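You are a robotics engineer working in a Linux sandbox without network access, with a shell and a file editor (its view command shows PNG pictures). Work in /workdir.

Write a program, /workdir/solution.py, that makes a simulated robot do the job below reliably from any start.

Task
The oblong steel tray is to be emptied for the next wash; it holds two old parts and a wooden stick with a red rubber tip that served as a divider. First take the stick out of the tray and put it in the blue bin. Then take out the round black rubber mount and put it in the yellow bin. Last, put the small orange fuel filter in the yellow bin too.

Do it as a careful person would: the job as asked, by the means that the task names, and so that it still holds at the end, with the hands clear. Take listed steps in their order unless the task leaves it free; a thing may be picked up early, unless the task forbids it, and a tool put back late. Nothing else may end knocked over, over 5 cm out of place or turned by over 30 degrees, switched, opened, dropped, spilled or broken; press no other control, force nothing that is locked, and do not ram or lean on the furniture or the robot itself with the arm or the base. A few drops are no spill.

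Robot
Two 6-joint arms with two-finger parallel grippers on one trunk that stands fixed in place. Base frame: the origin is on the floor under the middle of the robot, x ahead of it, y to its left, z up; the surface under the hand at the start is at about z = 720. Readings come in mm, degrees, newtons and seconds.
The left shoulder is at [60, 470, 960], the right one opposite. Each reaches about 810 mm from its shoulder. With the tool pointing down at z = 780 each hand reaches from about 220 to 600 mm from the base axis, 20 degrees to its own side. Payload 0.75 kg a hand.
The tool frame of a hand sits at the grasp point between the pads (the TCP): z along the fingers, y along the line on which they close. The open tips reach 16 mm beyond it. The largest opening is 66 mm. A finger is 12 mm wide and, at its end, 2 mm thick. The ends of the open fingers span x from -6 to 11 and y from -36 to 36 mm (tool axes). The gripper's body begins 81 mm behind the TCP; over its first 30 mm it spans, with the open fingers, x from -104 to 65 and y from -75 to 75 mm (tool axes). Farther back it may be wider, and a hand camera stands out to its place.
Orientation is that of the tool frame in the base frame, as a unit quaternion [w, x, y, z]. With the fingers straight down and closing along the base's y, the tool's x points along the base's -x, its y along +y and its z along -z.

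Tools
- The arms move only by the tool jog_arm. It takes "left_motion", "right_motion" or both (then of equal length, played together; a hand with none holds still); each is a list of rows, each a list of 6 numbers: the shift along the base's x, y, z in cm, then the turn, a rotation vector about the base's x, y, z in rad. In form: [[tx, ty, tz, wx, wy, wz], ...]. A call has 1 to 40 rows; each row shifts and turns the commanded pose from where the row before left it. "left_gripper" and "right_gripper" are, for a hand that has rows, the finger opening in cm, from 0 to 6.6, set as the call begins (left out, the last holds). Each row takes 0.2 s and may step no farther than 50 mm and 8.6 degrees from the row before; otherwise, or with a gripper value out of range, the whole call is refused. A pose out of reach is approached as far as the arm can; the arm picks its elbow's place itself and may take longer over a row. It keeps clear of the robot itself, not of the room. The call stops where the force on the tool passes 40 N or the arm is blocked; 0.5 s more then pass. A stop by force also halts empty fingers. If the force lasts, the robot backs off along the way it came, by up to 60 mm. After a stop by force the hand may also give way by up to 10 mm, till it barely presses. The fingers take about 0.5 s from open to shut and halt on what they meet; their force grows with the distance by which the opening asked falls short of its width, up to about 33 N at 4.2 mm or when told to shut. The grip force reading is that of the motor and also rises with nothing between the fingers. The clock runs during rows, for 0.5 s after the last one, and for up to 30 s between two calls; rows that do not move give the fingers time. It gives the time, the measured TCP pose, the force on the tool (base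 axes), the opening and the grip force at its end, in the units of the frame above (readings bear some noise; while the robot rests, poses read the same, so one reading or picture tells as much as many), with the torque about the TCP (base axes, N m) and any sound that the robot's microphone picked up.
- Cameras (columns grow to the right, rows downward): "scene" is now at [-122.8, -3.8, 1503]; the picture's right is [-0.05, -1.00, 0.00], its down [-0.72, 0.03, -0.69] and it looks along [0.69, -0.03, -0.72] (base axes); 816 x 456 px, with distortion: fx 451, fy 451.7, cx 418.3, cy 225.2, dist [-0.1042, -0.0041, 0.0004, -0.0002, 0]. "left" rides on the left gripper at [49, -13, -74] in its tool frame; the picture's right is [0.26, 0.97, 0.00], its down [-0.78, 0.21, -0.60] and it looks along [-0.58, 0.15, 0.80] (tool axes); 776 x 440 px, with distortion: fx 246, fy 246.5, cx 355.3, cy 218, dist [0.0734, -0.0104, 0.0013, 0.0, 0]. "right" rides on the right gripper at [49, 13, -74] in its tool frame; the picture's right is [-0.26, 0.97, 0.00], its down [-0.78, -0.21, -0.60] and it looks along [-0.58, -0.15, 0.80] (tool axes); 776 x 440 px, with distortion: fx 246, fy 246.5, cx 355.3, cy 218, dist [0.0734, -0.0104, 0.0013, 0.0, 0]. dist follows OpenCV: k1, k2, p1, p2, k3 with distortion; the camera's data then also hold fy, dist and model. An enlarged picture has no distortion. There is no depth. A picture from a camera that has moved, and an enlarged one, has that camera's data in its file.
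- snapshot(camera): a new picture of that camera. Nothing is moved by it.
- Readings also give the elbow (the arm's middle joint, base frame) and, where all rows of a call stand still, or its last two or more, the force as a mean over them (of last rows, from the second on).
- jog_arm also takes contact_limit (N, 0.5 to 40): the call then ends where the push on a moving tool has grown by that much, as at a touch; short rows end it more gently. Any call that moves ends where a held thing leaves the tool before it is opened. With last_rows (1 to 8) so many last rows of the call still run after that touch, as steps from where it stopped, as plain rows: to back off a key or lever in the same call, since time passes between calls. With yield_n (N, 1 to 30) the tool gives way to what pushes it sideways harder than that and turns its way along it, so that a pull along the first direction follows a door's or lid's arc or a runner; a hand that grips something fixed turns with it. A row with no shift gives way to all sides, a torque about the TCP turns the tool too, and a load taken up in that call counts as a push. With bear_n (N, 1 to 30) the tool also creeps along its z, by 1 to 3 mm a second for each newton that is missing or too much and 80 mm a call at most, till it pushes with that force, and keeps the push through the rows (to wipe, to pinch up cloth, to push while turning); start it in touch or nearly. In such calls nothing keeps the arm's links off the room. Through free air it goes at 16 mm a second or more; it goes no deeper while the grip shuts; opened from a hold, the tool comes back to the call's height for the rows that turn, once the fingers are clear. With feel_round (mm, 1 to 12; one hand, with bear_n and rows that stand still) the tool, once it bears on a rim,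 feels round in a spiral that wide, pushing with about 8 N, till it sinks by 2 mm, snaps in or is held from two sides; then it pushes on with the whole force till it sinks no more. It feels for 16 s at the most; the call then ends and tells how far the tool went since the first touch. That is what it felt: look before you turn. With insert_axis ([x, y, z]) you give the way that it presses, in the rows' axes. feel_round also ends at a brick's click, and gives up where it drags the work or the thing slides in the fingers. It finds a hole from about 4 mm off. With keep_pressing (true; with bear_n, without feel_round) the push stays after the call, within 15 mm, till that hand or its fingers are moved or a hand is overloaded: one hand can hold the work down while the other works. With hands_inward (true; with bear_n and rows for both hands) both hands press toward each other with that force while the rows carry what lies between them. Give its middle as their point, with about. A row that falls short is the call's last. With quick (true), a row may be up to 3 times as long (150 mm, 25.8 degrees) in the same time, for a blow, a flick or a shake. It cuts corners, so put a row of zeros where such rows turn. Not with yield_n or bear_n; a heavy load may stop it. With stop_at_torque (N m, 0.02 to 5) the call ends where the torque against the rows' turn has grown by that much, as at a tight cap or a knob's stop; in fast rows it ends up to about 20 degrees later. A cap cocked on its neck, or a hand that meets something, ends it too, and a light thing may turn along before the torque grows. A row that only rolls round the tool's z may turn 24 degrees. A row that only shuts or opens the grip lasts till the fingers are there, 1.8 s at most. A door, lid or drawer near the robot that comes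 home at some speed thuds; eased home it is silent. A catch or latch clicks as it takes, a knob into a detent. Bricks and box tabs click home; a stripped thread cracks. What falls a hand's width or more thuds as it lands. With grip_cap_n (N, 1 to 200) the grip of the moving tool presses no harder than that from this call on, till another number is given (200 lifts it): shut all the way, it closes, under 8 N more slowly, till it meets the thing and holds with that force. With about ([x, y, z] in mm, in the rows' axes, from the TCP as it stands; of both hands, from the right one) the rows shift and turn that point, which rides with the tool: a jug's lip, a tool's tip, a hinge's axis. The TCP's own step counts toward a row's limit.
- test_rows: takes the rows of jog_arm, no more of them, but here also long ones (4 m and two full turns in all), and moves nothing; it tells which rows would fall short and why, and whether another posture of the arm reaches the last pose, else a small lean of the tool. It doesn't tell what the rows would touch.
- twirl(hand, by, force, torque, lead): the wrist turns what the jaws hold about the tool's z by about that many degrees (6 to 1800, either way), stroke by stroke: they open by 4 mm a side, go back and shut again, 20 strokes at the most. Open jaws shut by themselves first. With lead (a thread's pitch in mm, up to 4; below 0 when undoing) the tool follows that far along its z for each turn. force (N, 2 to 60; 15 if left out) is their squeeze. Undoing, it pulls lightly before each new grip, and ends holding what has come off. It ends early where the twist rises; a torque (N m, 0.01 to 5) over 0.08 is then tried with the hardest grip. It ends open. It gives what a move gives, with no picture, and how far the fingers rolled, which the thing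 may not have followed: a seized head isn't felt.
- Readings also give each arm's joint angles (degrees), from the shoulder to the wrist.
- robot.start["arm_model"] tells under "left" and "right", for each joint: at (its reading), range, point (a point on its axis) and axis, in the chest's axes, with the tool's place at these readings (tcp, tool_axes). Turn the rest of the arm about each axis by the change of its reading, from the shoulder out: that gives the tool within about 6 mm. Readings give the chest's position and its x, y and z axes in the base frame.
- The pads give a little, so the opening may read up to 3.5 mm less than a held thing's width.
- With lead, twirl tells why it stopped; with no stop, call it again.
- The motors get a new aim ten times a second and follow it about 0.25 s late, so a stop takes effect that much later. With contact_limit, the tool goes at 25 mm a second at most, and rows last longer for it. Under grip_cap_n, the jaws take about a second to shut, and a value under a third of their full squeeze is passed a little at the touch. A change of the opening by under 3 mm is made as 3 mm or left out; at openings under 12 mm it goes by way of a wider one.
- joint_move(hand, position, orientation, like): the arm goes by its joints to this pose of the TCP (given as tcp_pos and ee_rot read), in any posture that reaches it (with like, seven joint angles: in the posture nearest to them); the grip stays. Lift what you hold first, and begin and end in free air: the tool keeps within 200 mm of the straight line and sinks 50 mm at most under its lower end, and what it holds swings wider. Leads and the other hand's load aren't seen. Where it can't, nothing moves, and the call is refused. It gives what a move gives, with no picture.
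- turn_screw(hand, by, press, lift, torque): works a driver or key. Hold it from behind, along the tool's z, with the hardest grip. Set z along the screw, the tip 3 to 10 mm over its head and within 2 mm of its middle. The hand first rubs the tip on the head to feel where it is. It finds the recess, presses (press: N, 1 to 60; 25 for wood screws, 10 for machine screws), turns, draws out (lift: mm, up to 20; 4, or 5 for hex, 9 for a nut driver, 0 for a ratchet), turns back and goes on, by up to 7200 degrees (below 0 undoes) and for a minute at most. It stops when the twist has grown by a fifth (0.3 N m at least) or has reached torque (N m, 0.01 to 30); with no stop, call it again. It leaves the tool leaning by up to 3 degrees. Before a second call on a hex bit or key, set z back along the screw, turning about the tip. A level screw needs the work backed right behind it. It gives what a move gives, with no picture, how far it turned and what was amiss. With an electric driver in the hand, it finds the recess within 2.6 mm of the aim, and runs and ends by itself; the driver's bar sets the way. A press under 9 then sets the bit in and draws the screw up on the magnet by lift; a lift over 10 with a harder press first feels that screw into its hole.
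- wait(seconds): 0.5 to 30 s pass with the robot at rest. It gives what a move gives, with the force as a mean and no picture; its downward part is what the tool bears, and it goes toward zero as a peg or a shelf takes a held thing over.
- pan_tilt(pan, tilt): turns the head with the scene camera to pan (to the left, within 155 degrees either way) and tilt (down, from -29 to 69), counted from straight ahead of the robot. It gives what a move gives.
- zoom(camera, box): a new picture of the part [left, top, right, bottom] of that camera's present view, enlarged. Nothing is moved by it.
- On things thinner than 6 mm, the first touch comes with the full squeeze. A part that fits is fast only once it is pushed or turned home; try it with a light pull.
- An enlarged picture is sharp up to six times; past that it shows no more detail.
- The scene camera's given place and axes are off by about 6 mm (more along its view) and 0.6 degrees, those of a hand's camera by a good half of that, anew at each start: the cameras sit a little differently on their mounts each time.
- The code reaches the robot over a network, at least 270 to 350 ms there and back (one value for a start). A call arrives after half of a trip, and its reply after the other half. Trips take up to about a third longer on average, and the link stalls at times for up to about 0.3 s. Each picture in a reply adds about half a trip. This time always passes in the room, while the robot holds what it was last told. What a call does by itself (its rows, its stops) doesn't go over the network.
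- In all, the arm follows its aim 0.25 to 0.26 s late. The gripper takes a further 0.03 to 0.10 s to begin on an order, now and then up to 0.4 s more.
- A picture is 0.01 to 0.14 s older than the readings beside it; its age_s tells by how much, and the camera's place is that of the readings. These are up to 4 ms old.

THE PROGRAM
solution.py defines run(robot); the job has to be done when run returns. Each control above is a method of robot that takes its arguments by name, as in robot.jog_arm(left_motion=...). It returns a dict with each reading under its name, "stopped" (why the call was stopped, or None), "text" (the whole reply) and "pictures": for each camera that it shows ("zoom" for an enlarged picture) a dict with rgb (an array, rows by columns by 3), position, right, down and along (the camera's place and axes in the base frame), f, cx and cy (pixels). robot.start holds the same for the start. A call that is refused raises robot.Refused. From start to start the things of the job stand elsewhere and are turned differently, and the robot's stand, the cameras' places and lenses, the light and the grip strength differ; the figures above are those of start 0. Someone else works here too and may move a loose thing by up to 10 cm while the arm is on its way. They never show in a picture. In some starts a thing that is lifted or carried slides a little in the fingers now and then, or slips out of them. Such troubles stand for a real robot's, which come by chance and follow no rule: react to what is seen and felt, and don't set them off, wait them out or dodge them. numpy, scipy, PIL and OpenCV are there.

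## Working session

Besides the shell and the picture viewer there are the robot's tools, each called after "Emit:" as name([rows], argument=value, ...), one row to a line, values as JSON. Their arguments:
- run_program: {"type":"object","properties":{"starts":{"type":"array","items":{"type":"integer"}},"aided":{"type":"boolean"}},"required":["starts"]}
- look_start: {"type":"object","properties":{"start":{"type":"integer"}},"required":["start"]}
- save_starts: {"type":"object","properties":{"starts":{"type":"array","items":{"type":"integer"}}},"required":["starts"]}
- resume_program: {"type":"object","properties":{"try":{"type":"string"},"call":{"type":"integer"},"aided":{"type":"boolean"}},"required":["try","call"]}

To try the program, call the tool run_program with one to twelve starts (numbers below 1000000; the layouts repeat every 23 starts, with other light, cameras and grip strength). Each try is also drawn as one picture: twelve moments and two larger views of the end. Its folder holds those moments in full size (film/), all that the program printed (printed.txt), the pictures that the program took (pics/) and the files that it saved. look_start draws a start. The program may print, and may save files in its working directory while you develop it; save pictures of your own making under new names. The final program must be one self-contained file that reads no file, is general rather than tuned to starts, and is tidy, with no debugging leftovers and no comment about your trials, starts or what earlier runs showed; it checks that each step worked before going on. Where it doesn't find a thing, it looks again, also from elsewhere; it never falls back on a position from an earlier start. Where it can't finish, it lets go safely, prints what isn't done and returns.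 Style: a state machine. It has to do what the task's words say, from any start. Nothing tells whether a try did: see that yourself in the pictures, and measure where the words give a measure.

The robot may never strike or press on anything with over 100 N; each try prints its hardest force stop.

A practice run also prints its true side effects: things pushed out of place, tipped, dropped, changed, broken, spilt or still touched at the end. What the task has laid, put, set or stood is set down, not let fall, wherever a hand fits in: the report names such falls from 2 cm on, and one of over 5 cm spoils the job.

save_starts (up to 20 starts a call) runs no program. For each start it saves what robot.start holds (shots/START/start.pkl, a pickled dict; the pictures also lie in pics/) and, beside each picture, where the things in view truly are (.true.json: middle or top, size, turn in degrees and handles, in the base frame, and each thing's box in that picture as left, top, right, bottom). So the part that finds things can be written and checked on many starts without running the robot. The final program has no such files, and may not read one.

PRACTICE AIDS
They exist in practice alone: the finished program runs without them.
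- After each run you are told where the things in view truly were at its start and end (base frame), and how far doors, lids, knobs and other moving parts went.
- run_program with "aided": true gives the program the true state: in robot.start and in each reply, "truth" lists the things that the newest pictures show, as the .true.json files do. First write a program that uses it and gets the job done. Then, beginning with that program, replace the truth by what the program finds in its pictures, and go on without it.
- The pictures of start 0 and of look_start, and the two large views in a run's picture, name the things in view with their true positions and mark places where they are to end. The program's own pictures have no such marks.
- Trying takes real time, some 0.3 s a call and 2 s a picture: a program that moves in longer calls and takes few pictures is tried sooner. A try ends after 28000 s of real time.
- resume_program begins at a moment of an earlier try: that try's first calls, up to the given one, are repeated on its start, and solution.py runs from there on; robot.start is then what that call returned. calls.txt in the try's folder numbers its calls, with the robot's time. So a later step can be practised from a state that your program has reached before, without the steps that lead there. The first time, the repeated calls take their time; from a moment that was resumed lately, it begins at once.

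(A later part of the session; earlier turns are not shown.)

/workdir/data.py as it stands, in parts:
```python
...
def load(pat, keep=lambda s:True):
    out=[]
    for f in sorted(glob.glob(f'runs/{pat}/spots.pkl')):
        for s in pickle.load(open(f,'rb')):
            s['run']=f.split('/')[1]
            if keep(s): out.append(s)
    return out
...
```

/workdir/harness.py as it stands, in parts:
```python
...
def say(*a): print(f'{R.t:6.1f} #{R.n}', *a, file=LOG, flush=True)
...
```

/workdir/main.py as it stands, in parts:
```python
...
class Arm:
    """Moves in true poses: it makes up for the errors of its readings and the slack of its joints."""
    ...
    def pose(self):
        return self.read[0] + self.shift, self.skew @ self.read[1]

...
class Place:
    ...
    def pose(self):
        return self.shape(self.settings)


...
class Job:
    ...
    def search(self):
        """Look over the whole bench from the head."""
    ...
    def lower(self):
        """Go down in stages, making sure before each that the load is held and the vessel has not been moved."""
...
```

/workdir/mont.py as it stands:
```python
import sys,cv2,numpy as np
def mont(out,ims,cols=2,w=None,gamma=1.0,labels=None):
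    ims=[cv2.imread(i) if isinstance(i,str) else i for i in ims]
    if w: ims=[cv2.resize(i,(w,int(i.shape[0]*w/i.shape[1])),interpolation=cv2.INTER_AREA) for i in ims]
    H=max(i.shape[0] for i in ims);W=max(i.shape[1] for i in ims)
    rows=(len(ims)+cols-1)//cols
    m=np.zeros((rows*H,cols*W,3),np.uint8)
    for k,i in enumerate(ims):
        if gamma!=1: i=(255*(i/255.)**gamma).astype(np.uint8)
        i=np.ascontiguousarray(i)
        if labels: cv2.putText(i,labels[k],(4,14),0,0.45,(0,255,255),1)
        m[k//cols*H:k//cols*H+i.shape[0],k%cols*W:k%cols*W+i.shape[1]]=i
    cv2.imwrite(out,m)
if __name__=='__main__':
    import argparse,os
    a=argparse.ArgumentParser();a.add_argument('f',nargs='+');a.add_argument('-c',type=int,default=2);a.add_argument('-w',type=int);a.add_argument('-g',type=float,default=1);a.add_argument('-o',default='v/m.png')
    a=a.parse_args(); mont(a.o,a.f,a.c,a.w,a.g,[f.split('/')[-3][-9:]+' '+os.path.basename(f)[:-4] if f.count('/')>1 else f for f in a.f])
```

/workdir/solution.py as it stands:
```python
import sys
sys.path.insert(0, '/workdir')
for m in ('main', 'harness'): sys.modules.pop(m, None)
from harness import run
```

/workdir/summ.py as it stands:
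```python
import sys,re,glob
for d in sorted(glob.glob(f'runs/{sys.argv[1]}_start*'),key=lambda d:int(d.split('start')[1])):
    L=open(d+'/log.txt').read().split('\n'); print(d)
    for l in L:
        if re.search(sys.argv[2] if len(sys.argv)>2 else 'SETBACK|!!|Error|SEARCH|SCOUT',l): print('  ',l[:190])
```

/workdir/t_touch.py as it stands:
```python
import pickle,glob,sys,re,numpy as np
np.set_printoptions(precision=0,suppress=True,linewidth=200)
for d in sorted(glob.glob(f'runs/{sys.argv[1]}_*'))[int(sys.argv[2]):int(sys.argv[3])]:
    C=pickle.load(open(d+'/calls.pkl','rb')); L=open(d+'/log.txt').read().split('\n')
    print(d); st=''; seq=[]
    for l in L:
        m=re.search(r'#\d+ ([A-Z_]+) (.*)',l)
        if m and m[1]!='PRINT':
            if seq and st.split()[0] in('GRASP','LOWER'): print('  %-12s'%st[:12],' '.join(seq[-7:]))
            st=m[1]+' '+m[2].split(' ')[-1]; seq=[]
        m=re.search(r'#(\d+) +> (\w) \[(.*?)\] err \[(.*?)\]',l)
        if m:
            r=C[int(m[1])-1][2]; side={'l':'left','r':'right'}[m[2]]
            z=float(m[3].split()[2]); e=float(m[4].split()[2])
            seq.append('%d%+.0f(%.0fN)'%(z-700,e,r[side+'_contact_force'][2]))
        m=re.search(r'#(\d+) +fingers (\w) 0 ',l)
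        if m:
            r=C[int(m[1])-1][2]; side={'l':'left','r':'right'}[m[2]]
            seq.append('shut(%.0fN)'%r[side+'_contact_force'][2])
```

```bash
cd /workdir && python summ.py 010 'SETBACK|!!|Error|SEARCH|SCOUT|REPLAN' | cut -c1-200 | grep -B1 -v "^runs"; for s in 23 25; do grep -B12 -A12 'SETBACK' runs/010_start$s/log.txt | cut -c1-150; echo; done; python t_touch.py 010 0 2
```

```text
runs/010_start23
    178.7 #87    SETBACK the rubber mount is no longer where it was
runs/010_start25
    184.9 #90    SETBACK the rubber mount is no longer where it was
--
runs/010_start32
     99.1 #44 REPLAN stick
 164.4 #82    pick left rubber mount cost 4.2 [466.4  30.7 748.8] [-76.7   0.3 -14.9] [ 0. 26.] depth 11.0
 164.4 #82    pick right rubber mount cost 9.5 [466.4  27.5 748.6] [ 82.2  -0.6 -22.6] [ 0. 26.] depth 11.0
 164.4 #82 APPROACH rubber mount
 172.8 #83     > l [453  87 897] err [-0.5 -0.3 -8.6] rot 1.3 yaw -77 lean 15 w 28.9
 174.6 #84     fingers l 66 -> 65.9 [451.8  85.6 888.4]
 174.6 #85    look left mark 60 shift [ 0.4 14.   0.4] skew [-0.9  3.3  2.5] lens [ 1.  0. -3.]
 174.6 #85    spot rubber mount 0.99 [468.8  30.5 744. ] [0. 0. 1.]
 174.6 #85 ALIGN rubber mount
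 178.7 #86     > l [468  32 836] err [-1.9  5.2 -1.2] rot 0.4 yaw -77 lean 15 w 65.9
 178.7 #87      truth mount [508.0, 58.0, 744.0] yaw -92.0 tilt 0
 178.7 #87    look left mark 49 shift [-1.8 18.3  2.5] skew [-0.6  3.4  2.5] lens [ 1.  0. -3.]
 178.7 #87    spot rubber mount 0.85 [503.6  68.4 744. ] [0. 0. 1.]
 178.7 #87    SETBACK the rubber mount is no longer where it was
 178.7 #87 PRINT align: the rubber mount is no longer where it was
 178.7 #87 RECOVER rubber mount
 182.2 #88      truth mount [515.0, 65.0, 744.0] yaw -92.0 tilt 0
 182.2 #88     > l [464  41 897] err [ 4.  -3.1 -6.7] rot 0.7 yaw -77 lean 14 w 65.9
 182.2 #88 SURVEY rubber mount
 187.1 #89     > l [ 330  470 1070] err [-2.4 -1.1 17.3] rot 1.9 yaw -0 lean 0 w 65.9
 188.3 #90     > l [ 330  470 1070] err [ 4.6 -2.4  0.8] rot 0.4 yaw -0 lean 0 w 65.9
 188.3 #91    find tray 0.98 [420.4  69.4  90.2] old 0.98
 188.3 #91    find blue bin 1.09 [ 316.1 -210.5    0.2] old 1.09
 188.3 #91    find yellow bin 1.12 [464.9 412.  -17.8] old 1.12
 188.3 #92    spot rubber mount 0.89 [511.1  72.4 744. ] [0. 0. 1.]
 188.3 #92    spot fuel filter 0.91 [386.3  37.5 732.5] [ 1.  -0.1  0. ]

 177.0 #85     fingers l 66 -> 65.7 [485.1  92.1 897.3]
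 177.0 #86    look left mark 73 shift [-4.3  1.4  0.8] skew [-0.1 -0.7 -0.5] lens [ 0.  6. -2.]
 177.0 #86    spot rubber mount 1.00 [513.8  24.8 744. ] [0. 0. 1.]
 177.0 #86 ALIGN rubber mount
 181.6 #87     > l [513  27 836] err [-1.4  0.8 -4.3] rot 0.3 yaw -67 lean 22 w 65.7
 181.6 #88    look left mark 58 shift [-4.8  1.4 -0.9] skew [-0.4 -1.   0.2] lens [ 0.  6. -2.]
 181.6 #88    spot rubber mount 0.99 [514.9  27.4 744. ] [0. 0. 1.]
 184.9 #89      truth mount [557.0, 69.0, 744.0] yaw -84.0 tilt 0
 184.9 #89     > l [514  29 797] err [ 1.7 -0.6  4.1] rot 0.9 yaw -67 lean 22 w 65.7
 184.9 #90      truth mount [560.0, 73.0, 744.0] yaw -84.0 tilt 0
 184.9 #90    look left mark 49 shift [-4.3  0.  -2. ] skew [-0.5 -1.1  0.1] lens [ 0.  6. -2.]
 184.9 #90    spot rubber mount 0.86 [555.2  74.  744. ] [0. 0. 1.]
 184.9 #90    SETBACK the rubber mount is no longer where it was
 184.9 #90 PRINT align: the rubber mount is no longer where it was
 184.9 #90 RECOVER rubber mount
 189.0 #91     > l [516  27 897] err [ 0.5  0.1 -3.3] rot 0.7 yaw -67 lean 23 w 65.7
 189.0 #91 SURVEY rubber mount
 194.0 #92     > l [ 330  470 1070] err [-1.2 -1.8 17.5] rot 1.8 yaw -0 lean 0 w 65.7
 195.2 #93     > l [ 330  470 1070] err [ 4.5 -1.8  1.1] rot 0.4 yaw -0 lean 0 w 65.7
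 195.2 #94    find tray 1.02 [465.5  64.2  89.6] old 1.02
 195.2 #94    find blue bin 1.20 [ 427.6 -174.6   87.8] old 1.20
 195.2 #94    find yellow bin 1.12 [512.9 347.2  95. ] old 1.12
 195.2 #95    spot rubber mount 0.93 [555.3  73.5 744. ] [0. 0. 1.]
 195.2 #95    spot fuel filter 0.99 [432.   31.  732.5] [1. 0. 0.]
 195.2 #95 CHOOSE rubber mount

runs/010_start23
  GRASP stick  49+0(6N) 46+1(4N) 43-0(6N) 40+3(9N) 44-1(-7N) shut(1N)
  LOWER stick  56+1(5N) 54+2(5N) 52-1(5N) 47-0(5N) 43+0(8N) 40+3(13N) 45-1(-5N)
  GRASP stick  49+0(7N) 46+1(6N) 44+3(4N) 43+2(10N) 41+3(12N) 45+1(-2N) shut(-1N)
  LOWER stick  130+1(7N) 84+0(7N) 81-1(6N) 77-0(6N) 73+1(11N) 71+4(22N) 75-1(-8N)
  GRASP mount  57+2(5N) 55-3(4N) 49+1(5N) shut(5N)
  LOWER mount  62+0(5N) 59-0(5N) 55+0(5N) 52+1(6N) 49+1(10N) 46+3(12N) 51-1(-9N)
  GRASP filter 50+0(5N) 46+0(5N) 43+2(10N) 46-0(-3N) shut(0N)
  LOWER filter 56+1(4N) 53-1(5N) 48+1(6N) 45+0(5N) 42+0(11N) 39+4(13N) 44-0(-6N)
runs/010_start25
  GRASP stick  50-1(5N) 45+0(4N) 42+1(5N) 39+3(10N) 43-1(-6N) shut(-0N)
  LOWER stick  51-1(4N) 46-0(6N) 43+1(6N) 40+3(6N) 40+1(5N) 37+3(10N) 41-1(-5N)
  GRASP stick  50+0(5N) 46-1(4N) 42-1(3N) 38+3(7N) 41-1(-6N) shut(1N)
  LOWER stick  89-1(3N) 84-0(4N) 80-0(5N) 76+0(4N) 73+1(5N) 70+2(10N) 73-1(-8N)
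  GRASP mount  57+1(5N) 54-2(6N) 49+1(6N) shut(6N)
  LOWER mount  65-0(3N) 61-2(4N) 56-1(2N) 52+3(3N) 52+2(6N) 51+3(8N) 55-1(-6N)
  GRASP filter 50-0(5N) 46+1(5N) 44-1(5N) 39+2(11N) 42-1(-5N) shut(-0N)
  LOWER filter 56-1(4N) 52+0(4N) 49+1(5N) 46+0(4N) 43+0(3N) 40+3(8N) 44-1(-6N)
```

```bash
cd /workdir && cat > t_slide.py <<'EOF'
import pickle,glob,sys,numpy as np
from scipy.spatial.transform import Rotation as Ro
np.set_printoptions(precision=0,suppress=True,linewidth=200)
for d in sorted(glob.glob(f'runs/{sys.argv[1]}_*')):
    C=pickle.load(open(d+'/calls.pkl','rb')); hold=None; out=[]
    for i,(name,k,r) in enumerate(C):
        if name!='jog_arm': continue
        for side in('left','right'):
            g=k.get(side+'_gripper')
            if g==0: hold=[side,[],[],None]
            elif g is not None and hold and hold[0]==side:
                P=np.array(hold[1])
                if len(P)>3:
                    P=P[:-4] if len(P)>7 else P
                    j=np.linalg.norm(np.diff(P,axis=0),axis=1); out.append('%s %.0f/%.0f w%.1f'%(hold[3][:4],j.max(),np.linalg.norm(P-P[0],axis=1).max(),np.ptp(hold[2])))
                hold=None
        if hold:
            s=hold[0]; p=np.array(r[s+'_tcp_pos']); q=r[s+'_ee_rot']; R=Ro.from_quat([*q[1:],q[0]]).as_matrix()
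            T=[t for t in r.get('truth') or [] if t['name'].split()[-1] in('stick','mount','filter')]
            if hold[3] is None and T: hold[3]=min(T,key=lambda t:np.linalg.norm(t['centre']-p))['name'].split()[-1]
            T=[t for t in T if t['name'].endswith(hold[3])]
            if T: hold[1].append(np.array(T[0]['centre'])-p if hold[3]!='stick' else np.r_[np.linalg.norm(T[0]['centre'][:2]-p[:2]),0,0]+[0,0,(np.array(T[0]['centre'])-p)@R[:,2]]); hold[2].append(r[s+'_opening'])
    print(d[5:],' | '.join(out))
EOF
python t_slide.py 009; python t_slide.py 010
```

```text
009_start0 stic 9/11 w0.0 | filt 295/349 w0.0 | moun 8/7 w0.0 | filt 15/17 w0.0
009_start10 stic 1/1 w0.0 | stic 6/5 w0.0 | moun 3/2 w0.3 | filt 6/7 w0.8
009_start11 stic 1/2 w0.0 | stic 7/7 w0.0 | moun 2/3 w0.3 | filt 7/7 w0.0
009_start2 stic 4/4 w0.0 | filt 236/303 w0.0 | moun 3/3 w0.0 | filt 19/19 w0.4
009_start24 stic 7/9 w0.2 | stic 5/9 w0.0 | moun 8/9 w0.0 | filt 13/13 w0.2
009_start26 stic 7/6 w0.2 | stic 8/11 w0.0 | moun 5/7 w0.7 | filt 8/9 w0.7
009_start28 stic 1/1 w0.0 | filt 222/297 w0.3 | moun 2/3 w0.2 | filt 11/12 w0.2
009_start29 stic 2/3 w0.0 | filt 313/369 w0.0 | moun 7/10 w0.0 | filt 11/13 w0.7
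009_start31 stic 4/6 w0.0 | moun 5/5 w0.2 | filt 10/10 w0.0
009_start4 stic 2/3 w0.0 | stic 5/5 w0.0 | moun 5/5 w0.2 | filt 3/5 w0.5
009_start7 stic 2/3 w0.0 | stic 4/5 w0.0 | moun 3/5 w0.3 | filt 10/11 w0.3
009_start9 stic 4/3 w0.0 | stic 6/6 w0.2 | filt 387/432 w0.0 | moun 2/5 w0.0 | filt 7/7 w0.0
010_start23 stic 9/10 w0.3 | filt 303/359 w0.0 | moun 7/8 w0.0 | filt 9/8 w0.0
010_start25 stic 4/4 w0.0 | stic 4/7 w0.0 | moun 4/5 w0.0 | filt 11/11 w0.0
010_start27 stic 3/4 w0.0 | stic 5/8 w0.0 | moun 5/6 w0.0 | filt 3/5 w0.6
010_start3 stic 7/6 w0.0 | stic 7/8 w0.0 | moun 5/5 w0.0 | filt 8/9 w0.1
010_start30 stic 4/4 w0.0 | filt 305/362 w0.0 | moun 3/4 w0.3 | filt 13/14 w1.1
010_start32 stic 3/3 w0.0 | filt 382/431 w0.1 | moun 3/6 w0.7 | filt 7/8 w0.2
010_start33 stic 2/3 w0.0 | stic 4/7 w0.3 | moun 1/1 w0.2 | filt 6/7 w0.5
010_start34 stic 2/2 w0.1 | stic 5/6 w0.0 | moun 1/3 w0.1 | filt 4/4 w0.2
010_start46 stic 9/10 w0.0 | filt 300/357 w0.0 | moun 6/6 w0.0 | filt 9/10 w0.4
010_start47 stic 9/9 w0.0 | filt 223/301 w0.0 | moun 9/10 w1.6 | filt 10/11 w0.6
010_start48 stic 3/5 w0.3 | stic 3/2 w0.3 | moun 3/3 w0.0 | filt 12/12 w0.0
010_start49 stic 8/7 w0.0 | stic 7/8 w0.0 | moun 5/5 w0.0 | filt 8/8 w0.0
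```

```bash
cd /workdir && cat > dev_drop.py <<'EOF'
import sys
sys.path.insert(0, '/workdir')
for m in ('main', 'harness'): sys.modules.pop(m, None)
import harness, numpy as np
KINDS = ['rise', 'move', 'move', 'move']
def tweak(M, R, say):
    rs = np.random.default_rng(int(abs(R.start['left_tcp_pos'][0]) * 10))
    plan = {n: rs.choice(KINDS) for n in ('stick', 'rubber mount', 'fuel filter')}
    old = M.Arm.jog
    def jog(self, rows, **o):
        rows = np.array(rows); name = self.load and self.load[0].name
        if name in plan and not o:
            d = rows[:, :3].sum(0) * 10
            kind = 'rise' if d[2] > 80 else 'move' if np.linalg.norm(d[:2]) > 150 else 'lower' if d[2] < -50 else None
            if kind == plan[name]:
                del plan[name]; k = int(len(rows) * rs.uniform(.35, .65)); g = self.side + '_gripper'
                old(self, rows[:k]); say('DROP', name, kind, self.pose[0])
                old(self, np.zeros((1, 6)), **{g: min(self.opening + 8, 66) / 10})
                return dict(old(self, np.zeros((3, 6)), **{g: 0}), stopped='stopped: the held thing left the tool')
        return old(self, rows, **o)
    M.Arm.jog = jog
def run(robot): harness.run(robot, tweak)
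EOF
cp dev_drop.py solution.py
```

```text
(no output)
```

Emit:
run_program(starts=[50,51,52,53,54,55,56,57], aided=true)

```text
start 50: the program ran to its end; ended at 389 s after 187 calls; force stops 0; side effects: none; picture: runs/011_start50/film.png
truly, at the start (base frame, mm): lapping stick middle [467.0, 84.0, 733.0], turned -90.0 degrees; parts bin middle [386.0, -285.0, 782.0], turned -147.0 degrees; rubber engine mount middle [471.0, 21.0, 744.0], turned -90.0 degrees; parts bin middle [338.0, 312.0, 782.0], turned 173.0 degrees; orange fuel filter middle [387.0, 29.0, 733.0], turned -90.0 degrees; steel wash tray middle [420.0, 60.0, 741.0], turned -90.0 degrees; T-handle scraper middle [782.0, 99.0, 914.0], turned 177.0 degrees; small rag middle [748.0, -203.0, 898.0], its own corners [[687.0, -173.0, 891.0], [709.0, -247.0, 877.0], [809.0, -234.0, 909.0], [790.0, -155.0, 901.0]], 79% lying open
truly, at the end (base frame, mm): lapping stick middle [396.0, -277.0, 733.0], turned -124.0 degrees; parts bin middle [386.0, -285.0, 783.0], turned -147.0 degrees; rubber engine mount middle [750.0, 189.0, 740.0], turned 72.0 degrees; parts bin middle [338.0, 312.0, 783.0], turned 173.0 degrees; orange fuel filter middle [387.0, 29.0, 734.0], turned -90.0 degrees; steel wash tray middle [420.0, 60.0, 741.0], turned -90.0 degrees; T-handle scraper middle [782.0, 99.0, 914.0], turned 177.0 degrees
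.pick.grip[2] - 3:
                                   ^^^^^^^^^^^^^^
  File "/workdir/main.py", line 729, in grip
    return self.shape(self.thing, self.settings, self.thing.centre, self.thing.axis)
           ~~~~~~~~~~^^^^^^^^^^^^^^^^^^^^^^^^^^^^^^^^^^^^^^^^^^^^^^^^^^^^^^^^^^^^^^^
  File "/workdir/main.py", line 713, in shape
    depth = np.minimum((centre[..., 2] - FLOOR - corner) / -axes[..., 2, 2], 11)
                        ~~~~~~^^^^^^^^
TypeError: 'NoneType' object is not subscriptable

t=388 picks=4 setbacks=4 left=2

start 51: the program ran to its end; ended at 368 s after 182 calls; force stops 0; side effects: none; picture: runs/011_start51/film.png
truly, at the start (base frame, mm): lapping stick middle [517.0, 84.0, 733.0], turned -90.0 degrees; parts bin middle [416.0, -207.0, 782.0], turned 178.0 degrees; rubber engine mount middle [521.0, 21.0, 744.0], turned -90.0 degrees; parts bin middle [530.0, 280.0, 782.0], turned 81.0 degrees; orange fuel filter middle [437.0, 29.0, 733.0], turned -90.0 degrees; steel wash tray middle [470.0, 60.0, 741.0], turned -90.0 degrees
truly, at the end (base frame, mm): lapping stick middle [394.0, -227.0, 733.0], turned -160.0 degrees; parts bin middle [416.0, -207.0, 783.0], turned 178.0 degrees; rubber engine mount middle [534.0, 246.0, 744.0], turned -144.0 degrees; parts bin middle [530.0, 280.0, 783.0], turned 81.0 degrees; orange fuel filter middle [440.0, -4.0, 734.0], turned 96.0 degrees
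t=368 picks=5 setbacks=12 left=1

start 52: the program ran to its end; ended at 849 s after 410 calls; force stops 0; side effects: rubber mount was dropped, not set down; rubber engine mount was let fall 16 cm into its place; picture: runs/011_start52/film.png
truly, at the start (base frame, mm): lapping stick middle [467.0, 84.0, 733.0], turned -90.0 degrees; parts bin middle [321.0, -268.0, 782.0], turned -164.0 degrees; rubber engine mount middle [471.0, 21.0, 744.0], turned -90.0 degrees; parts bin middle [515.0, 322.0, 782.0], turned 131.0 degrees; orange fuel filter middle [387.0, 29.0, 733.0], turned -90.0 degrees; steel wash tray middle [420.0, 60.0, 741.0], turned -90.0 degrees; T-handle scraper middle [782.0, 99.0, 914.0], turned 177.0 degrees; small rag middle [748.0, -203.0, 898.0], its own corners [[687.0, -173.0, 891.0], [709.0, -247.0, 877.0], [809.0, -234.0, 909.0], [790.0, -155.0, 901.0]], 79% lying open; narrow oily rag middle [767.0, -104.0, 901.0], its own corners [[691.0, -115.0, 887.0], [762.0, -181.0, 896.0], [837.0, -97.0, 921.0], [763.0, -31.0, 916.0]], 76% lying open
truly, at the end (base frame, mm): lapping stick middle [361.0, -322.0, 733.0], turned -162.0 degrees; parts bin middle [347.0, -338.0, 783.0], turned -164.0 degrees; rubber engine mount middle [522.0, 183.0, 747.0], turned 108.0 degrees; parts bin middle [512.0, 327.0, 783.0], turned 128.0 degrees; orange fuel filter middle [386.0, 29.0, 734.0], turned -90.0 degrees
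truly, parts that move: scooter wheel turns from 0 (shut) to 360 (open) degrees: 0 at the start, 0 to 0 on the way, 0 at the end
t=849 picks=4 setbacks=12 left=2

start 53: the program ran to its end; ended at 467 s after 226 calls; force stops 0; side effects: fuel filter was dropped, not set down; orange fuel filter was let fall 15 cm into its place; picture: runs/011_start53/film.png
truly, at the start (base frame, mm): lapping stick middle [517.0, 84.0, 733.0], turned -90.0 degrees; parts bin middle [509.0, -255.0, 782.0], turned 132.0 degrees; rubber engine mount middle [521.0, 21.0, 744.0], turned -90.0 degrees; parts bin middle [358.0, 277.0, 782.0], turned 109.0 degrees; orange fuel filter middle [437.0, 29.0, 733.0], turned -90.0 degrees; steel wash tray middle [470.0, 60.0, 741.0], turned -90.0 degrees
truly, at the end (base frame, mm): lapping stick middle [526.0, -265.0, 733.0], turned -30.0 degrees; parts bin middle [509.0, -255.0, 783.0], turned 132.0 degrees; rubber engine mount middle [370.0, 264.0, 744.0], turned -74.0 degrees; parts bin middle [359.0, 277.0, 783.0], turned 109.0 degrees; orange fuel filter middle [347.0, 156.0, 729.0], turned -105.0 degrees; steel wash tray middle [470.0, 60.0, 741.0], turned -90.0 degrees; T-handle scraper middle [832.0, 99.0, 914.0], turned 177.0 degrees
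.pick.grip[2] - 3:
                                   ^^^^^^^^^^^^^^
  File "/workdir/main.py", line 729, in grip
    return self.shape(self.thing, self.settings, self.thing.centre, self.thing.axis)
           ~~~~~~~~~~^^^^^^^^^^^^^^^^^^^^^^^^^^^^^^^^^^^^^^^^^^^^^^^^^^^^^^^^^^^^^^^
  File "/workdir/main.py", line 713, in shape
    depth = np.minimum((centre[..., 2] - FLOOR - corner) / -axes[..., 2, 2], 11)
                        ~~~~~~^^^^^^^^
TypeError: 'NoneType' object is not subscriptable

t=466 picks=6 setbacks=4 left=1

start 54: the program ran to its end; ended at 349 s after 168 calls; force stops 0; side effects: none; picture: runs/011_start54/film.png
truly, at the start (base frame, mm): lapping stick middle [467.0, 34.0, 733.0], turned -90.0 degrees; parts bin middle [396.0, -235.0, 782.0], turned -105.0 degrees; rubber engine mount middle [471.0, -29.0, 744.0], turned -90.0 degrees; parts bin middle [433.0, 290.0, 782.0], turned 70.0 degrees; orange fuel filter middle [387.0, -21.0, 733.0], turned -90.0 degrees; steel wash tray middle [420.0, 10.0, 741.0], turned -90.0 degrees; T-handle scraper middle [782.0, 49.0, 914.0], turned 177.0 degrees
truly, at the end (base frame, mm): lapping stick middle [405.0, -212.0, 733.0], turned -86.0 degrees; parts bin middle [396.0, -234.0, 783.0], turned -105.0 degrees; rubber engine mount middle [425.0, 278.0, 751.0], turned 157.0 degrees; parts bin middle [433.0, 290.0, 783.0], turned 71.0 degrees; orange fuel filter middle [368.0, -62.0, 734.0], turned 91.0 degrees; hammer middle [329.0, 726.0, 738.0], turned 113.0 degrees
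t=349 picks=5 setbacks=13 left=1

start 55: the program ran to its end; ended at 468 s after 235 calls; force stops 0; side effects: none; picture: runs/011_start55/film.png
truly, at the start (base frame, mm): lapping stick middle [517.0, 134.0, 733.0], turned -90.0 degrees; parts bin middle [476.0, -246.0, 782.0], turned 2.0 degrees; rubber engine mount middle [521.0, 71.0, 744.0], turned -90.0 degrees; parts bin middle [443.0, 330.0, 782.0], turned 85.0 degrees; orange fuel filter middle [437.0, 79.0, 733.0], turned -90.0 degrees; steel wash tray middle [470.0, 110.0, 741.0], turned -90.0 degrees
truly, at the end (base frame, mm): lapping stick middle [536.0, -250.0, 733.0], turned 4.0 degrees; parts bin middle [476.0, -246.0, 783.0], turned 2.0 degrees; rubber engine mount middle [448.0, 309.0, 744.0], turned -93.0 degrees; parts bin middle [444.0, 330.0, 782.0], turned 85.0 degrees; orange fuel filter middle [507.0, 344.0, 734.0], turned -10.0 degrees
t=468 picks=7 setbacks=3 left=0

start 56: the program ran to its end; ended at 518 s after 300 calls; force stops 0; side effects: rubber mount was dropped, not set down; rubber engine mount was let fall 15 cm into its place; picture: runs/011_start56/film.png
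truly, at the start (base frame, mm): lapping stick middle [467.0, 84.0, 733.0], turned -90.0 degrees; parts bin middle [351.0, -266.0, 782.0], turned -157.0 degrees; rubber engine mount middle [471.0, 21.0, 744.0], turned -90.0 degrees; parts bin middle [425.0, 409.0, 782.0], turned -63.0 degrees; orange fuel filter middle [387.0, 29.0, 733.0], turned -90.0 degrees; steel wash tray middle [420.0, 60.0, 741.0], turned -90.0 degrees
truly, at the end (base frame, mm): lapping stick middle [366.0, -266.0, 733.0], turned -142.0 degrees; parts bin middle [351.0, -266.0, 783.0], turned -157.0 degrees; rubber engine mount middle [347.0, 187.0, 740.0], turned 13.0 degrees; parts bin middle [425.0, 409.0, 782.0], turned -63.0 degrees; orange fuel filter middle [387.0, 28.0, 734.0], turned -90.0 degrees
truly, parts that move: scooter wheel turns from 0 (shut) to 360 (open) degrees: 0 at the start, 0 to 0 on the way, 0 at the end
t=518 picks=4 setbacks=11 left=2

start 57: the program ran to its end; ended at 395 s after 187 calls; force stops 0; side effects: rubber mount was dropped, not set down; rubber engine mount was let fall 15 cm into its place; picture: runs/011_start57/film.png
truly, at the start (base frame, mm): lapping stick middle [467.0, 84.0, 733.0], turned -90.0 degrees; parts bin middle [474.0, -204.0, 782.0], turned -69.0 degrees; rubber engine mount middle [471.0, 21.0, 744.0], turned -90.0 degrees; parts bin middle [367.0, 312.0, 782.0], turned -103.0 degrees; orange fuel filter middle [387.0, 29.0, 733.0], turned -90.0 degrees; steel wash tray middle [420.0, 60.0, 741.0], turned -90.0 degrees; small rag middle [748.0, -204.0, 898.0], its own corners [[687.0, -173.0, 891.0], [709.0, -247.0, 877.0], [809.0, -234.0, 909.0], [790.0, -155.0, 901.0]], 79% lying open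; T-handle scraper middle [782.0, 99.0, 914.0], turned 177.0 degrees; narrow oily rag middle [767.0, -104.0, 901.0], its own corners [[691.0, -115.0, 887.0], [762.0, -181.0, 896.0], [837.0, -97.0, 921.0], [763.0, -31.0, 916.0]], 76% lying open
truly, at the end (base frame, mm): lapping stick middle [448.0, -177.0, 733.0], turned 112.0 degrees; parts bin middle [474.0, -203.0, 783.0], turned -69.0 degrees; rubber engine mount middle [441.0, 200.0, 747.0], turned 7.0 degrees; parts bin middle [368.0, 318.0, 783.0], turned -101.0 degrees; orange fuel filter middle [401.0, 130.0, 734.0], turned 97.0 degrees; steel wash tray middle [420.0, 60.0, 741.0], turned -90.0 degrees; T-handle scraper middle [782.0, 99.0, 914.0], turned 177.0 degrees; split pin middle [677.0, 155.0, 721.0], turned -152.0 degrees
.pick.grip[2] - 3:
                                   ^^^^^^^^^^^^^^
  File "/workdir/main.py", line 729, in grip
    return self.shape(self.thing, self.settings, self.thing.centre, self.thing.axis)
           ~~~~~~~~~~^^^^^^^^^^^^^^^^^^^^^^^^^^^^^^^^^^^^^^^^^^^^^^^^^^^^^^^^^^^^^^^
  File "/workdir/main.py", line 713, in shape
    depth = np.minimum((centre[..., 2] - FLOOR - corner) / -axes[..., 2, 2], 11)
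                        ~~~~~~^^^^^^^^
TypeError: 'NoneType' object is not subscriptable

t=395 picks=4 setbacks=4 left=2
```

```bash
cd /workdir && cat > drops.py <<'EOF'
import sys,re,glob
for d in sorted(glob.glob(f'runs/{sys.argv[1]}_start*'),key=lambda d:int(d.split('start')[1])):
    if len(sys.argv)>2 and d.split('start')[1] not in sys.argv[2:]: continue
    L=open(d+'/log.txt').read().split('\n'); print(d); name=None; last=None; out=[]
    def flush():
        global out
        if out:
            o=[]
            for x in out:
                if o and o[-1][0]==x: o[-1][1]+=1
                else: o.append([x,1])
            print('   ',' '.join(x+('*%d'%n if n>1 else '') for x,n in o)[:520])
        out=[]
    for i,l in enumerate(L):
        m=re.search(r'#(\d+) DROP (.*?) (\w+) \[',l)
        if m:
            flush(); name=m[2].split()[-1]; T=[]
            for x in L[i:]:
                if 'GRASP' in x: break
                if 'truth '+name in x: T.append(x.split('truth ')[1])
            print('  #'+m[1],l.split('DROP ')[1],'->',T[-1] if T else '')
        elif name:
            if 'SETBACK' in l and 'left the tool' not in l: out.append('!'+l.split('SETBACK ')[1][:34].replace(' ','_'))
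            m=re.search(r'#(\d+) (SEARCH|SCOUT|GRASP|RELEASE|GIVE_UP|REPLAN)',l)
            if m: out.append(m[2][:4].lower())
            if 'PRINT The' in l: out.append('OK'); flush(); name=None
    flush()
EOF
python drops.py 011
```

```text
runs/011_start50
  #20 stick rise [409.2  86.1 775.7] -> stick [467.0, 83.0, 733.0] yaw -90.0 tilt 91
    gras rele gras rele OK
  #118 rubber mount move [395.8 197.8 914.7] -> mount [750.0, 189.0, 740.0] yaw 72.0 tilt 0
    sear scou !the_hand_does_not_see_the_rubber_m sear scou !the_rubber_mount_is_nowhere_to_be_
runs/011_start51
  #21 stick rise [471.9  90.5 790. ] -> stick [516.0, 58.0, 733.0] yaw 97.0 tilt 91
    gras rele gras rele OK
  #118 rubber mount move [523.3  78.1 904.6] -> mount [512.0, 73.0, 744.0] yaw -95.0 tilt 0
    gras rele OK
runs/011_start52
  #53 stick move [333.9 -58.2 912.1] -> stick [379.0, -73.0, 729.0] yaw 94.0 tilt 91
    sear gras !the_blue_bin_has_been_moved rele OK
  #122 rubber mount move [497.7 162.7 909.6] -> mount [522.0, 183.0, 747.0] yaw 108.0 tilt 90
    sear scou !the_hand_does_not_see_the_rubber_m sear scou !the_hand_does_not_see_the_rubber_m sear scou !the_hand_does_not_see_the_rubber_m sear scou !the_hand_does_not_see_the_rubber_m sear scou repl !no_grip_on_the_rubber_mount_holds_ sear scou !the_hand_does_not_see_the_rubber_m sear scou !the_hand_does_not_see_the_rubber_m sear scou !the_hand_does_not_see_the_rubber_m sear scou !the_hand_does_not_see_the_rubber_m sear scou !the_hand_does_not_see_the_rubber_m give
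runs/011_start53
  #58 stick move [440.3 -54.9 914.3] -> stick [477.0, -134.0, 729.0] yaw 106.0 tilt 91
    sear gras rele OK
  #125 rubber mount move [452.9 116.2 916.2] -> mount [446.0, 107.0, 744.0] yaw -87.0 tilt 0
    gras rele OK
  #185 fuel filter move [426.1 137.9 907.3] -> filter [347.0, 156.0, 729.0] yaw -105.0 tilt 90
    sear scou !the_fuel_filter_is_nowhere_to_be_s
runs/011_start54
  #40 stick rise [404.8  23.  789.8] -> stick [465.0, 29.0, 733.0] yaw -91.0 tilt 91
    gras rele OK
  #102 rubber mount move [428.6  91.9 911.6] -> mount [395.0, -2.0, 751.0] yaw 126.0 tilt 90
    gras rele OK
runs/011_start55
  #57 stick move [ 440.2 -149.5  928.9] -> stick [357.0, -31.0, 729.0] yaw -120.0 tilt 91
    sear gras rele OK
  #125 rubber mount move [496.  148.3 906.3] -> mount [498.0, 155.0, 744.0] yaw -99.0 tilt 0
    gras rele OK
  #185 fuel filter rise [427.   71.1 797.2] -> filter [388.0, 79.0, 734.0] yaw -88.0 tilt 90
    gras rele scou OK
runs/011_start56
  #19 stick rise [426.2  80.9 818.2] -> stick [467.0, 81.0, 733.0] yaw -90.0 tilt 91
    gras rele repl gras rele OK
  #131 rubber mount move [451.1 245.6 918.3] -> mount [347.0, 187.0, 740.0] yaw 13.0 tilt 180
    sear scou !the_rubber_mount_is_no_longer_wher sear scou !the_rubber_mount_is_no_longer_wher sear scou !the_rubber_mount_is_no_longer_wher sear scou !the_rubber_mount_is_no_longer_wher sear scou !the_rubber_mount_is_no_longer_wher sear scou !the_rubber_mount_is_no_longer_wher sear scou !the_rubber_mount_is_no_longer_wher sear scou !the_rubber_mount_is_no_longer_wher sear scou !the_rubber_mount_is_no_longer_wher give
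runs/011_start57
  #54 stick move [362.8 -15.6 904.3] -> stick [375.0, 28.0, 733.0] yaw 117.0 tilt 91
    gras rele OK
  #115 rubber mount move [416.  178.8 917.7] -> mount [441.0, 200.0, 747.0] yaw 7.0 tilt 90
    sear scou !the_rubber_mount_is_no_longer_wher sear scou !the_rubber_mount_is_nowhere_to_be_
```

```bash
cd /workdir && for s in 51 54; do grep -E "SETBACK|spot fuel|pick .* fuel|truth filter" runs/011_start$s/log.txt | tail -22 | head -9 | cut -c1-150; echo; done; ls runs/011_start51/ov | tail -5;  ls runs/011_start54/ov | tail -4; for s in 53 56 52 57; do echo $s; grep -A30 -m1 -E "DROP (fuel|rubber)" runs/011_start$s/log.txt >/dev/null; awk '/DROP/{n++} {a[NR]=$0; if($0~/DROP/)k=NR} END{for(i=k;i<k+70;i++)print a[i]}' runs/011_start$s/log.txt | grep -E "spot|SEARCH|SCOUT|APPR|SETB" | head -16 | cut -c1-110; done
```

```text
 326.2 #171    pick right fuel filter cost 95.9 [439.5   1.3 741.7] [-25.6   3.1 -10.9] [-5.1 10. ] depth 6.6
 326.2 #171    SETBACK no hand gets at the fuel filter
 326.2 #173    spot fuel filter 0.99 [446.1   2.8 732.5] [1.  0.2 0. ]
 326.2 #173    pick left fuel filter cost 101.8 [437.2   2.6 742.6] [ -9.8  -6.3 -10.3] [-7.  12.2] depth 5.6
 326.2 #173    pick right fuel filter cost 95.9 [439.5   1.3 741.7] [-51.1   3.2 -10.8] [-5. 10.] depth 6.6
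 326.2 #173    SETBACK no hand gets at the fuel filter
 326.2 #175    spot fuel filter 0.99 [446.    2.9 732.5] [1.  0.2 0. ]
 326.2 #175    pick left fuel filter cost 101.8 [437.1   2.6 742.6] [ -2.3  -6.3 -10.2] [-7. 12.] depth 5.6
 326.2 #175    pick right fuel filter cost 95.9 [439.6   1.3 741.7] [ -9.    3.1 -10.9] [-4.8 10. ] depth 6.6

 305.2 #157    pick right fuel filter cost 93.4 [354.3 -70.3 741.8] [78.1 -4.1 -0.6] [-7. 26.] depth 6.7
 305.2 #157    SETBACK no hand gets at the fuel filter
 305.2 #159    spot fuel filter 0.99 [361.5 -70.8 732.5] [1. 0. 0.]
 305.2 #159    pick left fuel filter cost 101.4 [352.2 -70.3 742.5] [ 18.   -3.7 -12.8] [-7. 26.] depth 5.7
 305.2 #159    pick right fuel filter cost 93.4 [354.4 -70.3 741.8] [-29.1  -4.1  -0.7] [-7. 26.] depth 6.7
 305.2 #159    SETBACK no hand gets at the fuel filter
 305.2 #161    spot fuel filter 0.99 [361.4 -70.8 732.5] [1. 0. 0.]
 305.2 #161    pick left fuel filter cost 101.5 [352.2 -70.3 742.6] [ 34.   -4.  -12.5] [-7. 26.] depth 5.7
 305.2 #161    pick right fuel filter cost 93.4 [354.3 -70.3 741.8] [27.1 -4.1 -0.6] [-7. 26.] depth 6.7

177_survey_zoom.jpg
178_survey_scene.jpg
179_survey_zoom.jpg
180_survey_scene.jpg
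181_survey_zoom.jpg
164_survey_scene.jpg
165_survey_zoom.jpg
166_survey_scene.jpg
167_survey_zoom.jpg
53
 389.3 #187    SETBACK the left arm stopped: the held thing left the tool
 396.7 #192    spot fuel filter 0.47 [340.  147.6 732.5] [-1.   0.1  0. ]
 396.7 #192 SEARCH fuel filter
 396.7 #194    spot fuel filter 0.00 [ 295.5 -509.1  732.5] [0.6 0.8 0. ]
 396.7 #195    spot fuel filter 0.44 [344.5 155.6 732.5] [-0.6 -0.8  0. ]
 396.7 #196    spot fuel filter 0.07 [460.  365.6 732.5] [-0.6  0.8  0. ]
 396.7 #197    spot fuel filter 0.00 [ 599.3 -561.6  732.5] [0.2 1.  0. ]
 396.7 #198    spot fuel filter 0.00 [572.4 -27.4 732.5] [-0.3  1.   0. ]
 396.7 #199    spot fuel filter 0.13 [467.8 355.7 732.5] [0.2 1.  0. ]
 396.7 #199 SCOUT fuel filter
 408.0 #201    spot fuel filter 0.52 [263.5 201.2 732.5] [ 0.5 -0.9  0. ]
 412.2 #203    spot fuel filter 0.27 [481.1 225.7 732.5] [-1.   0.1  0. ]
 416.1 #205    spot fuel filter 0.37 [470.5 327.  732.5] [ 0.4 -0.9  0. ]
 421.2 #207    spot fuel filter 0.49 [356.1 146.8 732.5] [-0.8  0.5  0. ]
 427.3 #210    spot fuel filter 0.26 [330.9 176.5 732.5] [-1.  -0.2  0. ]
 434.5 #213    spot fuel filter 0.00 [533.5 103.2 732.5] [ 0.6 -0.8  0. ]
56
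 264.6 #133    SETBACK the left arm stopped: the held thing left the tool
 270.0 #137    spot rubber mount 0.54 [553.5  -8.9 744. ] [0. 0. 1.]
 270.0 #137    spot fuel filter 0.97 [394.3  27.9 732.5] [1. 0. 0.]
 270.0 #137 SEARCH rubber mount
 270.0 #139    spot rubber mount 0.63 [ 252.4 -209.7  750. ] [0.4 0.9 0. ]
 270.0 #140    spot rubber mount 0.76 [346.2 185.7 750. ] [-0.1 -1.   0. ]
 270.0 #141    spot rubber mount 0.61 [210.4 550.1 744. ] [0. 0. 1.]
 270.0 #142    spot rubber mount 0.72 [ 642.5 -510.7  750. ] [-0. -1.  0.]
 270.0 #143    spot rubber mount 0.62 [634.2  44.9 750. ] [-0.1  1.   0. ]
 270.0 #144    spot rubber mount 0.61 [692.5 287.6 744. ] [0. 0. 1.]
 270.0 #144 SCOUT rubber mount
 281.4 #146    spot rubber mount 0.44 [407.1 533.2 750. ] [ 0.5 -0.9  0. ]
 285.5 #148    spot rubber mount 0.50 [721.8 310.2 750. ] [-0.4  0.9  0. ]
 289.6 #150    spot rubber mount 0.80 [429.2 586.4 750. ] [-1.  -0.2  0. ]
 289.6 #150 APPROACH rubber mount
 293.4 #152    spot rubber mount 0.74 [361.3 678.1 750. ] [0.9 0.3 0. ]
52
 268.4 #124    SETBACK the left arm stopped: the held thing left the tool
 275.8 #129    spot rubber mount 0.62 [485.1 167.3 744. ] [0. 0. 1.]
 275.8 #129    spot fuel filter 1.00 [387.3  25.2 732.5] [1. 0. 0.]
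 275.8 #129 SEARCH rubber mount
 275.8 #131    spot rubber mount 0.59 [ 225.2 -285.8  744. ] [0. 0. 1.]
 275.8 #132    spot rubber mount 0.66 [412.4 204.6 744. ] [0. 0. 1.]
 275.8 #133    spot rubber mount 0.64 [344.  285.9 744. ] [0. 0. 1.]
 275.8 #134    spot rubber mount 0.74 [ 649.5 -523.3  750. ] [ 0. -1.  0.]
 275.8 #135    spot rubber mount 0.73 [515.6 180.6 750. ] [-0.9 -0.4  0. ]
 275.8 #136    spot rubber mount 0.65 [718.9 299.2 744. ] [0. 0. 1.]
 275.8 #136 SCOUT rubber mount
 289.1 #138    spot rubber mount 0.56 [631.3 196.1 750. ] [0.8 0.6 0. ]
 293.0 #140    spot rubber mount 0.62 [701.3 300.2 744. ] [0. 0. 1.]
 296.9 #142    spot rubber mount 0.69 [526.5 460.1 744. ] [0. 0. 1.]
 302.2 #144    spot rubber mount 0.72 [510.1 187.6 750. ] [ 0.5 -0.9  0. ]
 308.4 #147    spot rubber mount 0.65 [353.6 299.8 750. ] [-0.7 -0.7  0. ]
57
 249.5 #117    SETBACK the left arm stopped: the held thing left the tool
 258.1 #122    spot rubber mount 0.52 [457.6 168.7 744. ] [0. 0. 1.]
 258.1 #122    spot fuel filter 0.97 [406.8 137.3 732.5] [1.  0.1 0. ]
 258.1 #122 SEARCH rubber mount
 258.1 #124    spot rubber mount 0.69 [ 339.2 -202.8  750. ] [-0.1  1.   0. ]
 258.1 #125    spot rubber mount 0.66 [418.4 199.  750. ] [-0.9  0.4  0. ]
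 258.1 #126    spot rubber mount 0.67 [247.4 366.1 750. ] [-0.1 -1.   0. ]
 258.1 #127    spot rubber mount 0.72 [ 646.1 -503.6  750. ] [ 0. -1.  0.]
 258.1 #128    spot rubber mount 0.64 [706.2 -23.  750. ] [-0.3 -1.   0. ]
 258.1 #129    spot rubber mount 0.65 [720.  305.1 744. ] [0. 0. 1.]
 258.1 #129 SCOUT rubber mount
 270.5 #131    spot rubber mount 0.49 [459.3 184.1 750. ] [0.7 0.7 0. ]
 274.8 #133    spot rubber mount 0.69 [667.4 312.  744. ] [0. 0. 1.]
 279.1 #135    spot rubber mount 0.59 [353.4 452.4 750. ] [-1.   0.1  0. ]
 284.3 #137    spot rubber mount 0.73 [350.7  93.5 750. ] [-0.4 -0.9  0. ]
 290.6 #140    spot rubber mount 0.64 [209.3 285.2 750. ] [0.4 0.9 0. ]
```

```bash
cd /workdir && r=runs/011_start; python mont.py ${r}51/ov/177_survey_zoom.jpg ${r}54/ov/165_survey_zoom.jpg ${r}53/ov/195_search_zoom.jpg ${r}53/ov/207_scout_left.jpg ${r}56/ov/140_search_zoom.jpg ${r}52/ov/135_search_zoom.jpg ${r}52/ov/144_scout_left.jpg ${r}57/ov/125_search_zoom.jpg ${r}57/ov/131_scout_left.jpg -c 3 -w 600
```

```text
(no output)
```

View /workdir/v/m.png

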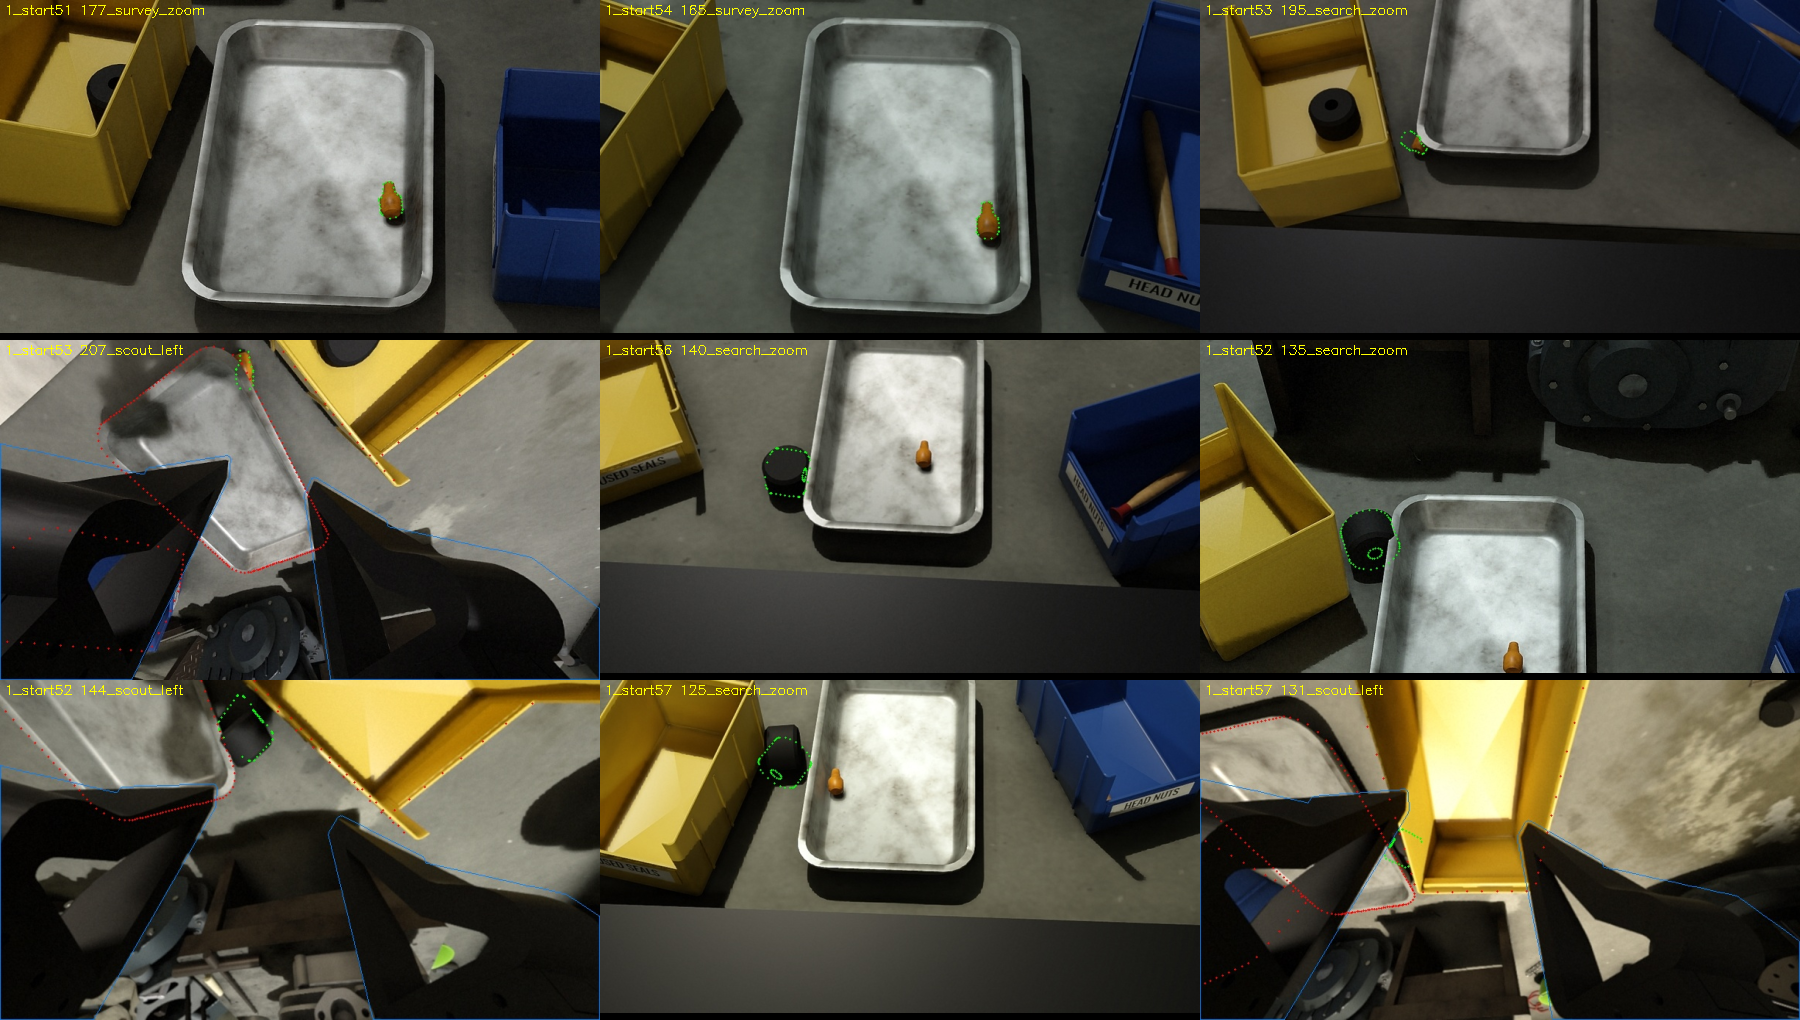

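```bash
cd /workdir && r=runs/010_start; python mont.py $(ls ${r}3/ov/*lower_[lr]*.jpg | sed -n '1p;3p;6p;9p') $(ls ${r}32/ov/*lower_[lr]*.jpg | sed -n '1p;3p;6p;9p') -c 4 -w 480 -g 0.7
```

```text
(no output)
```

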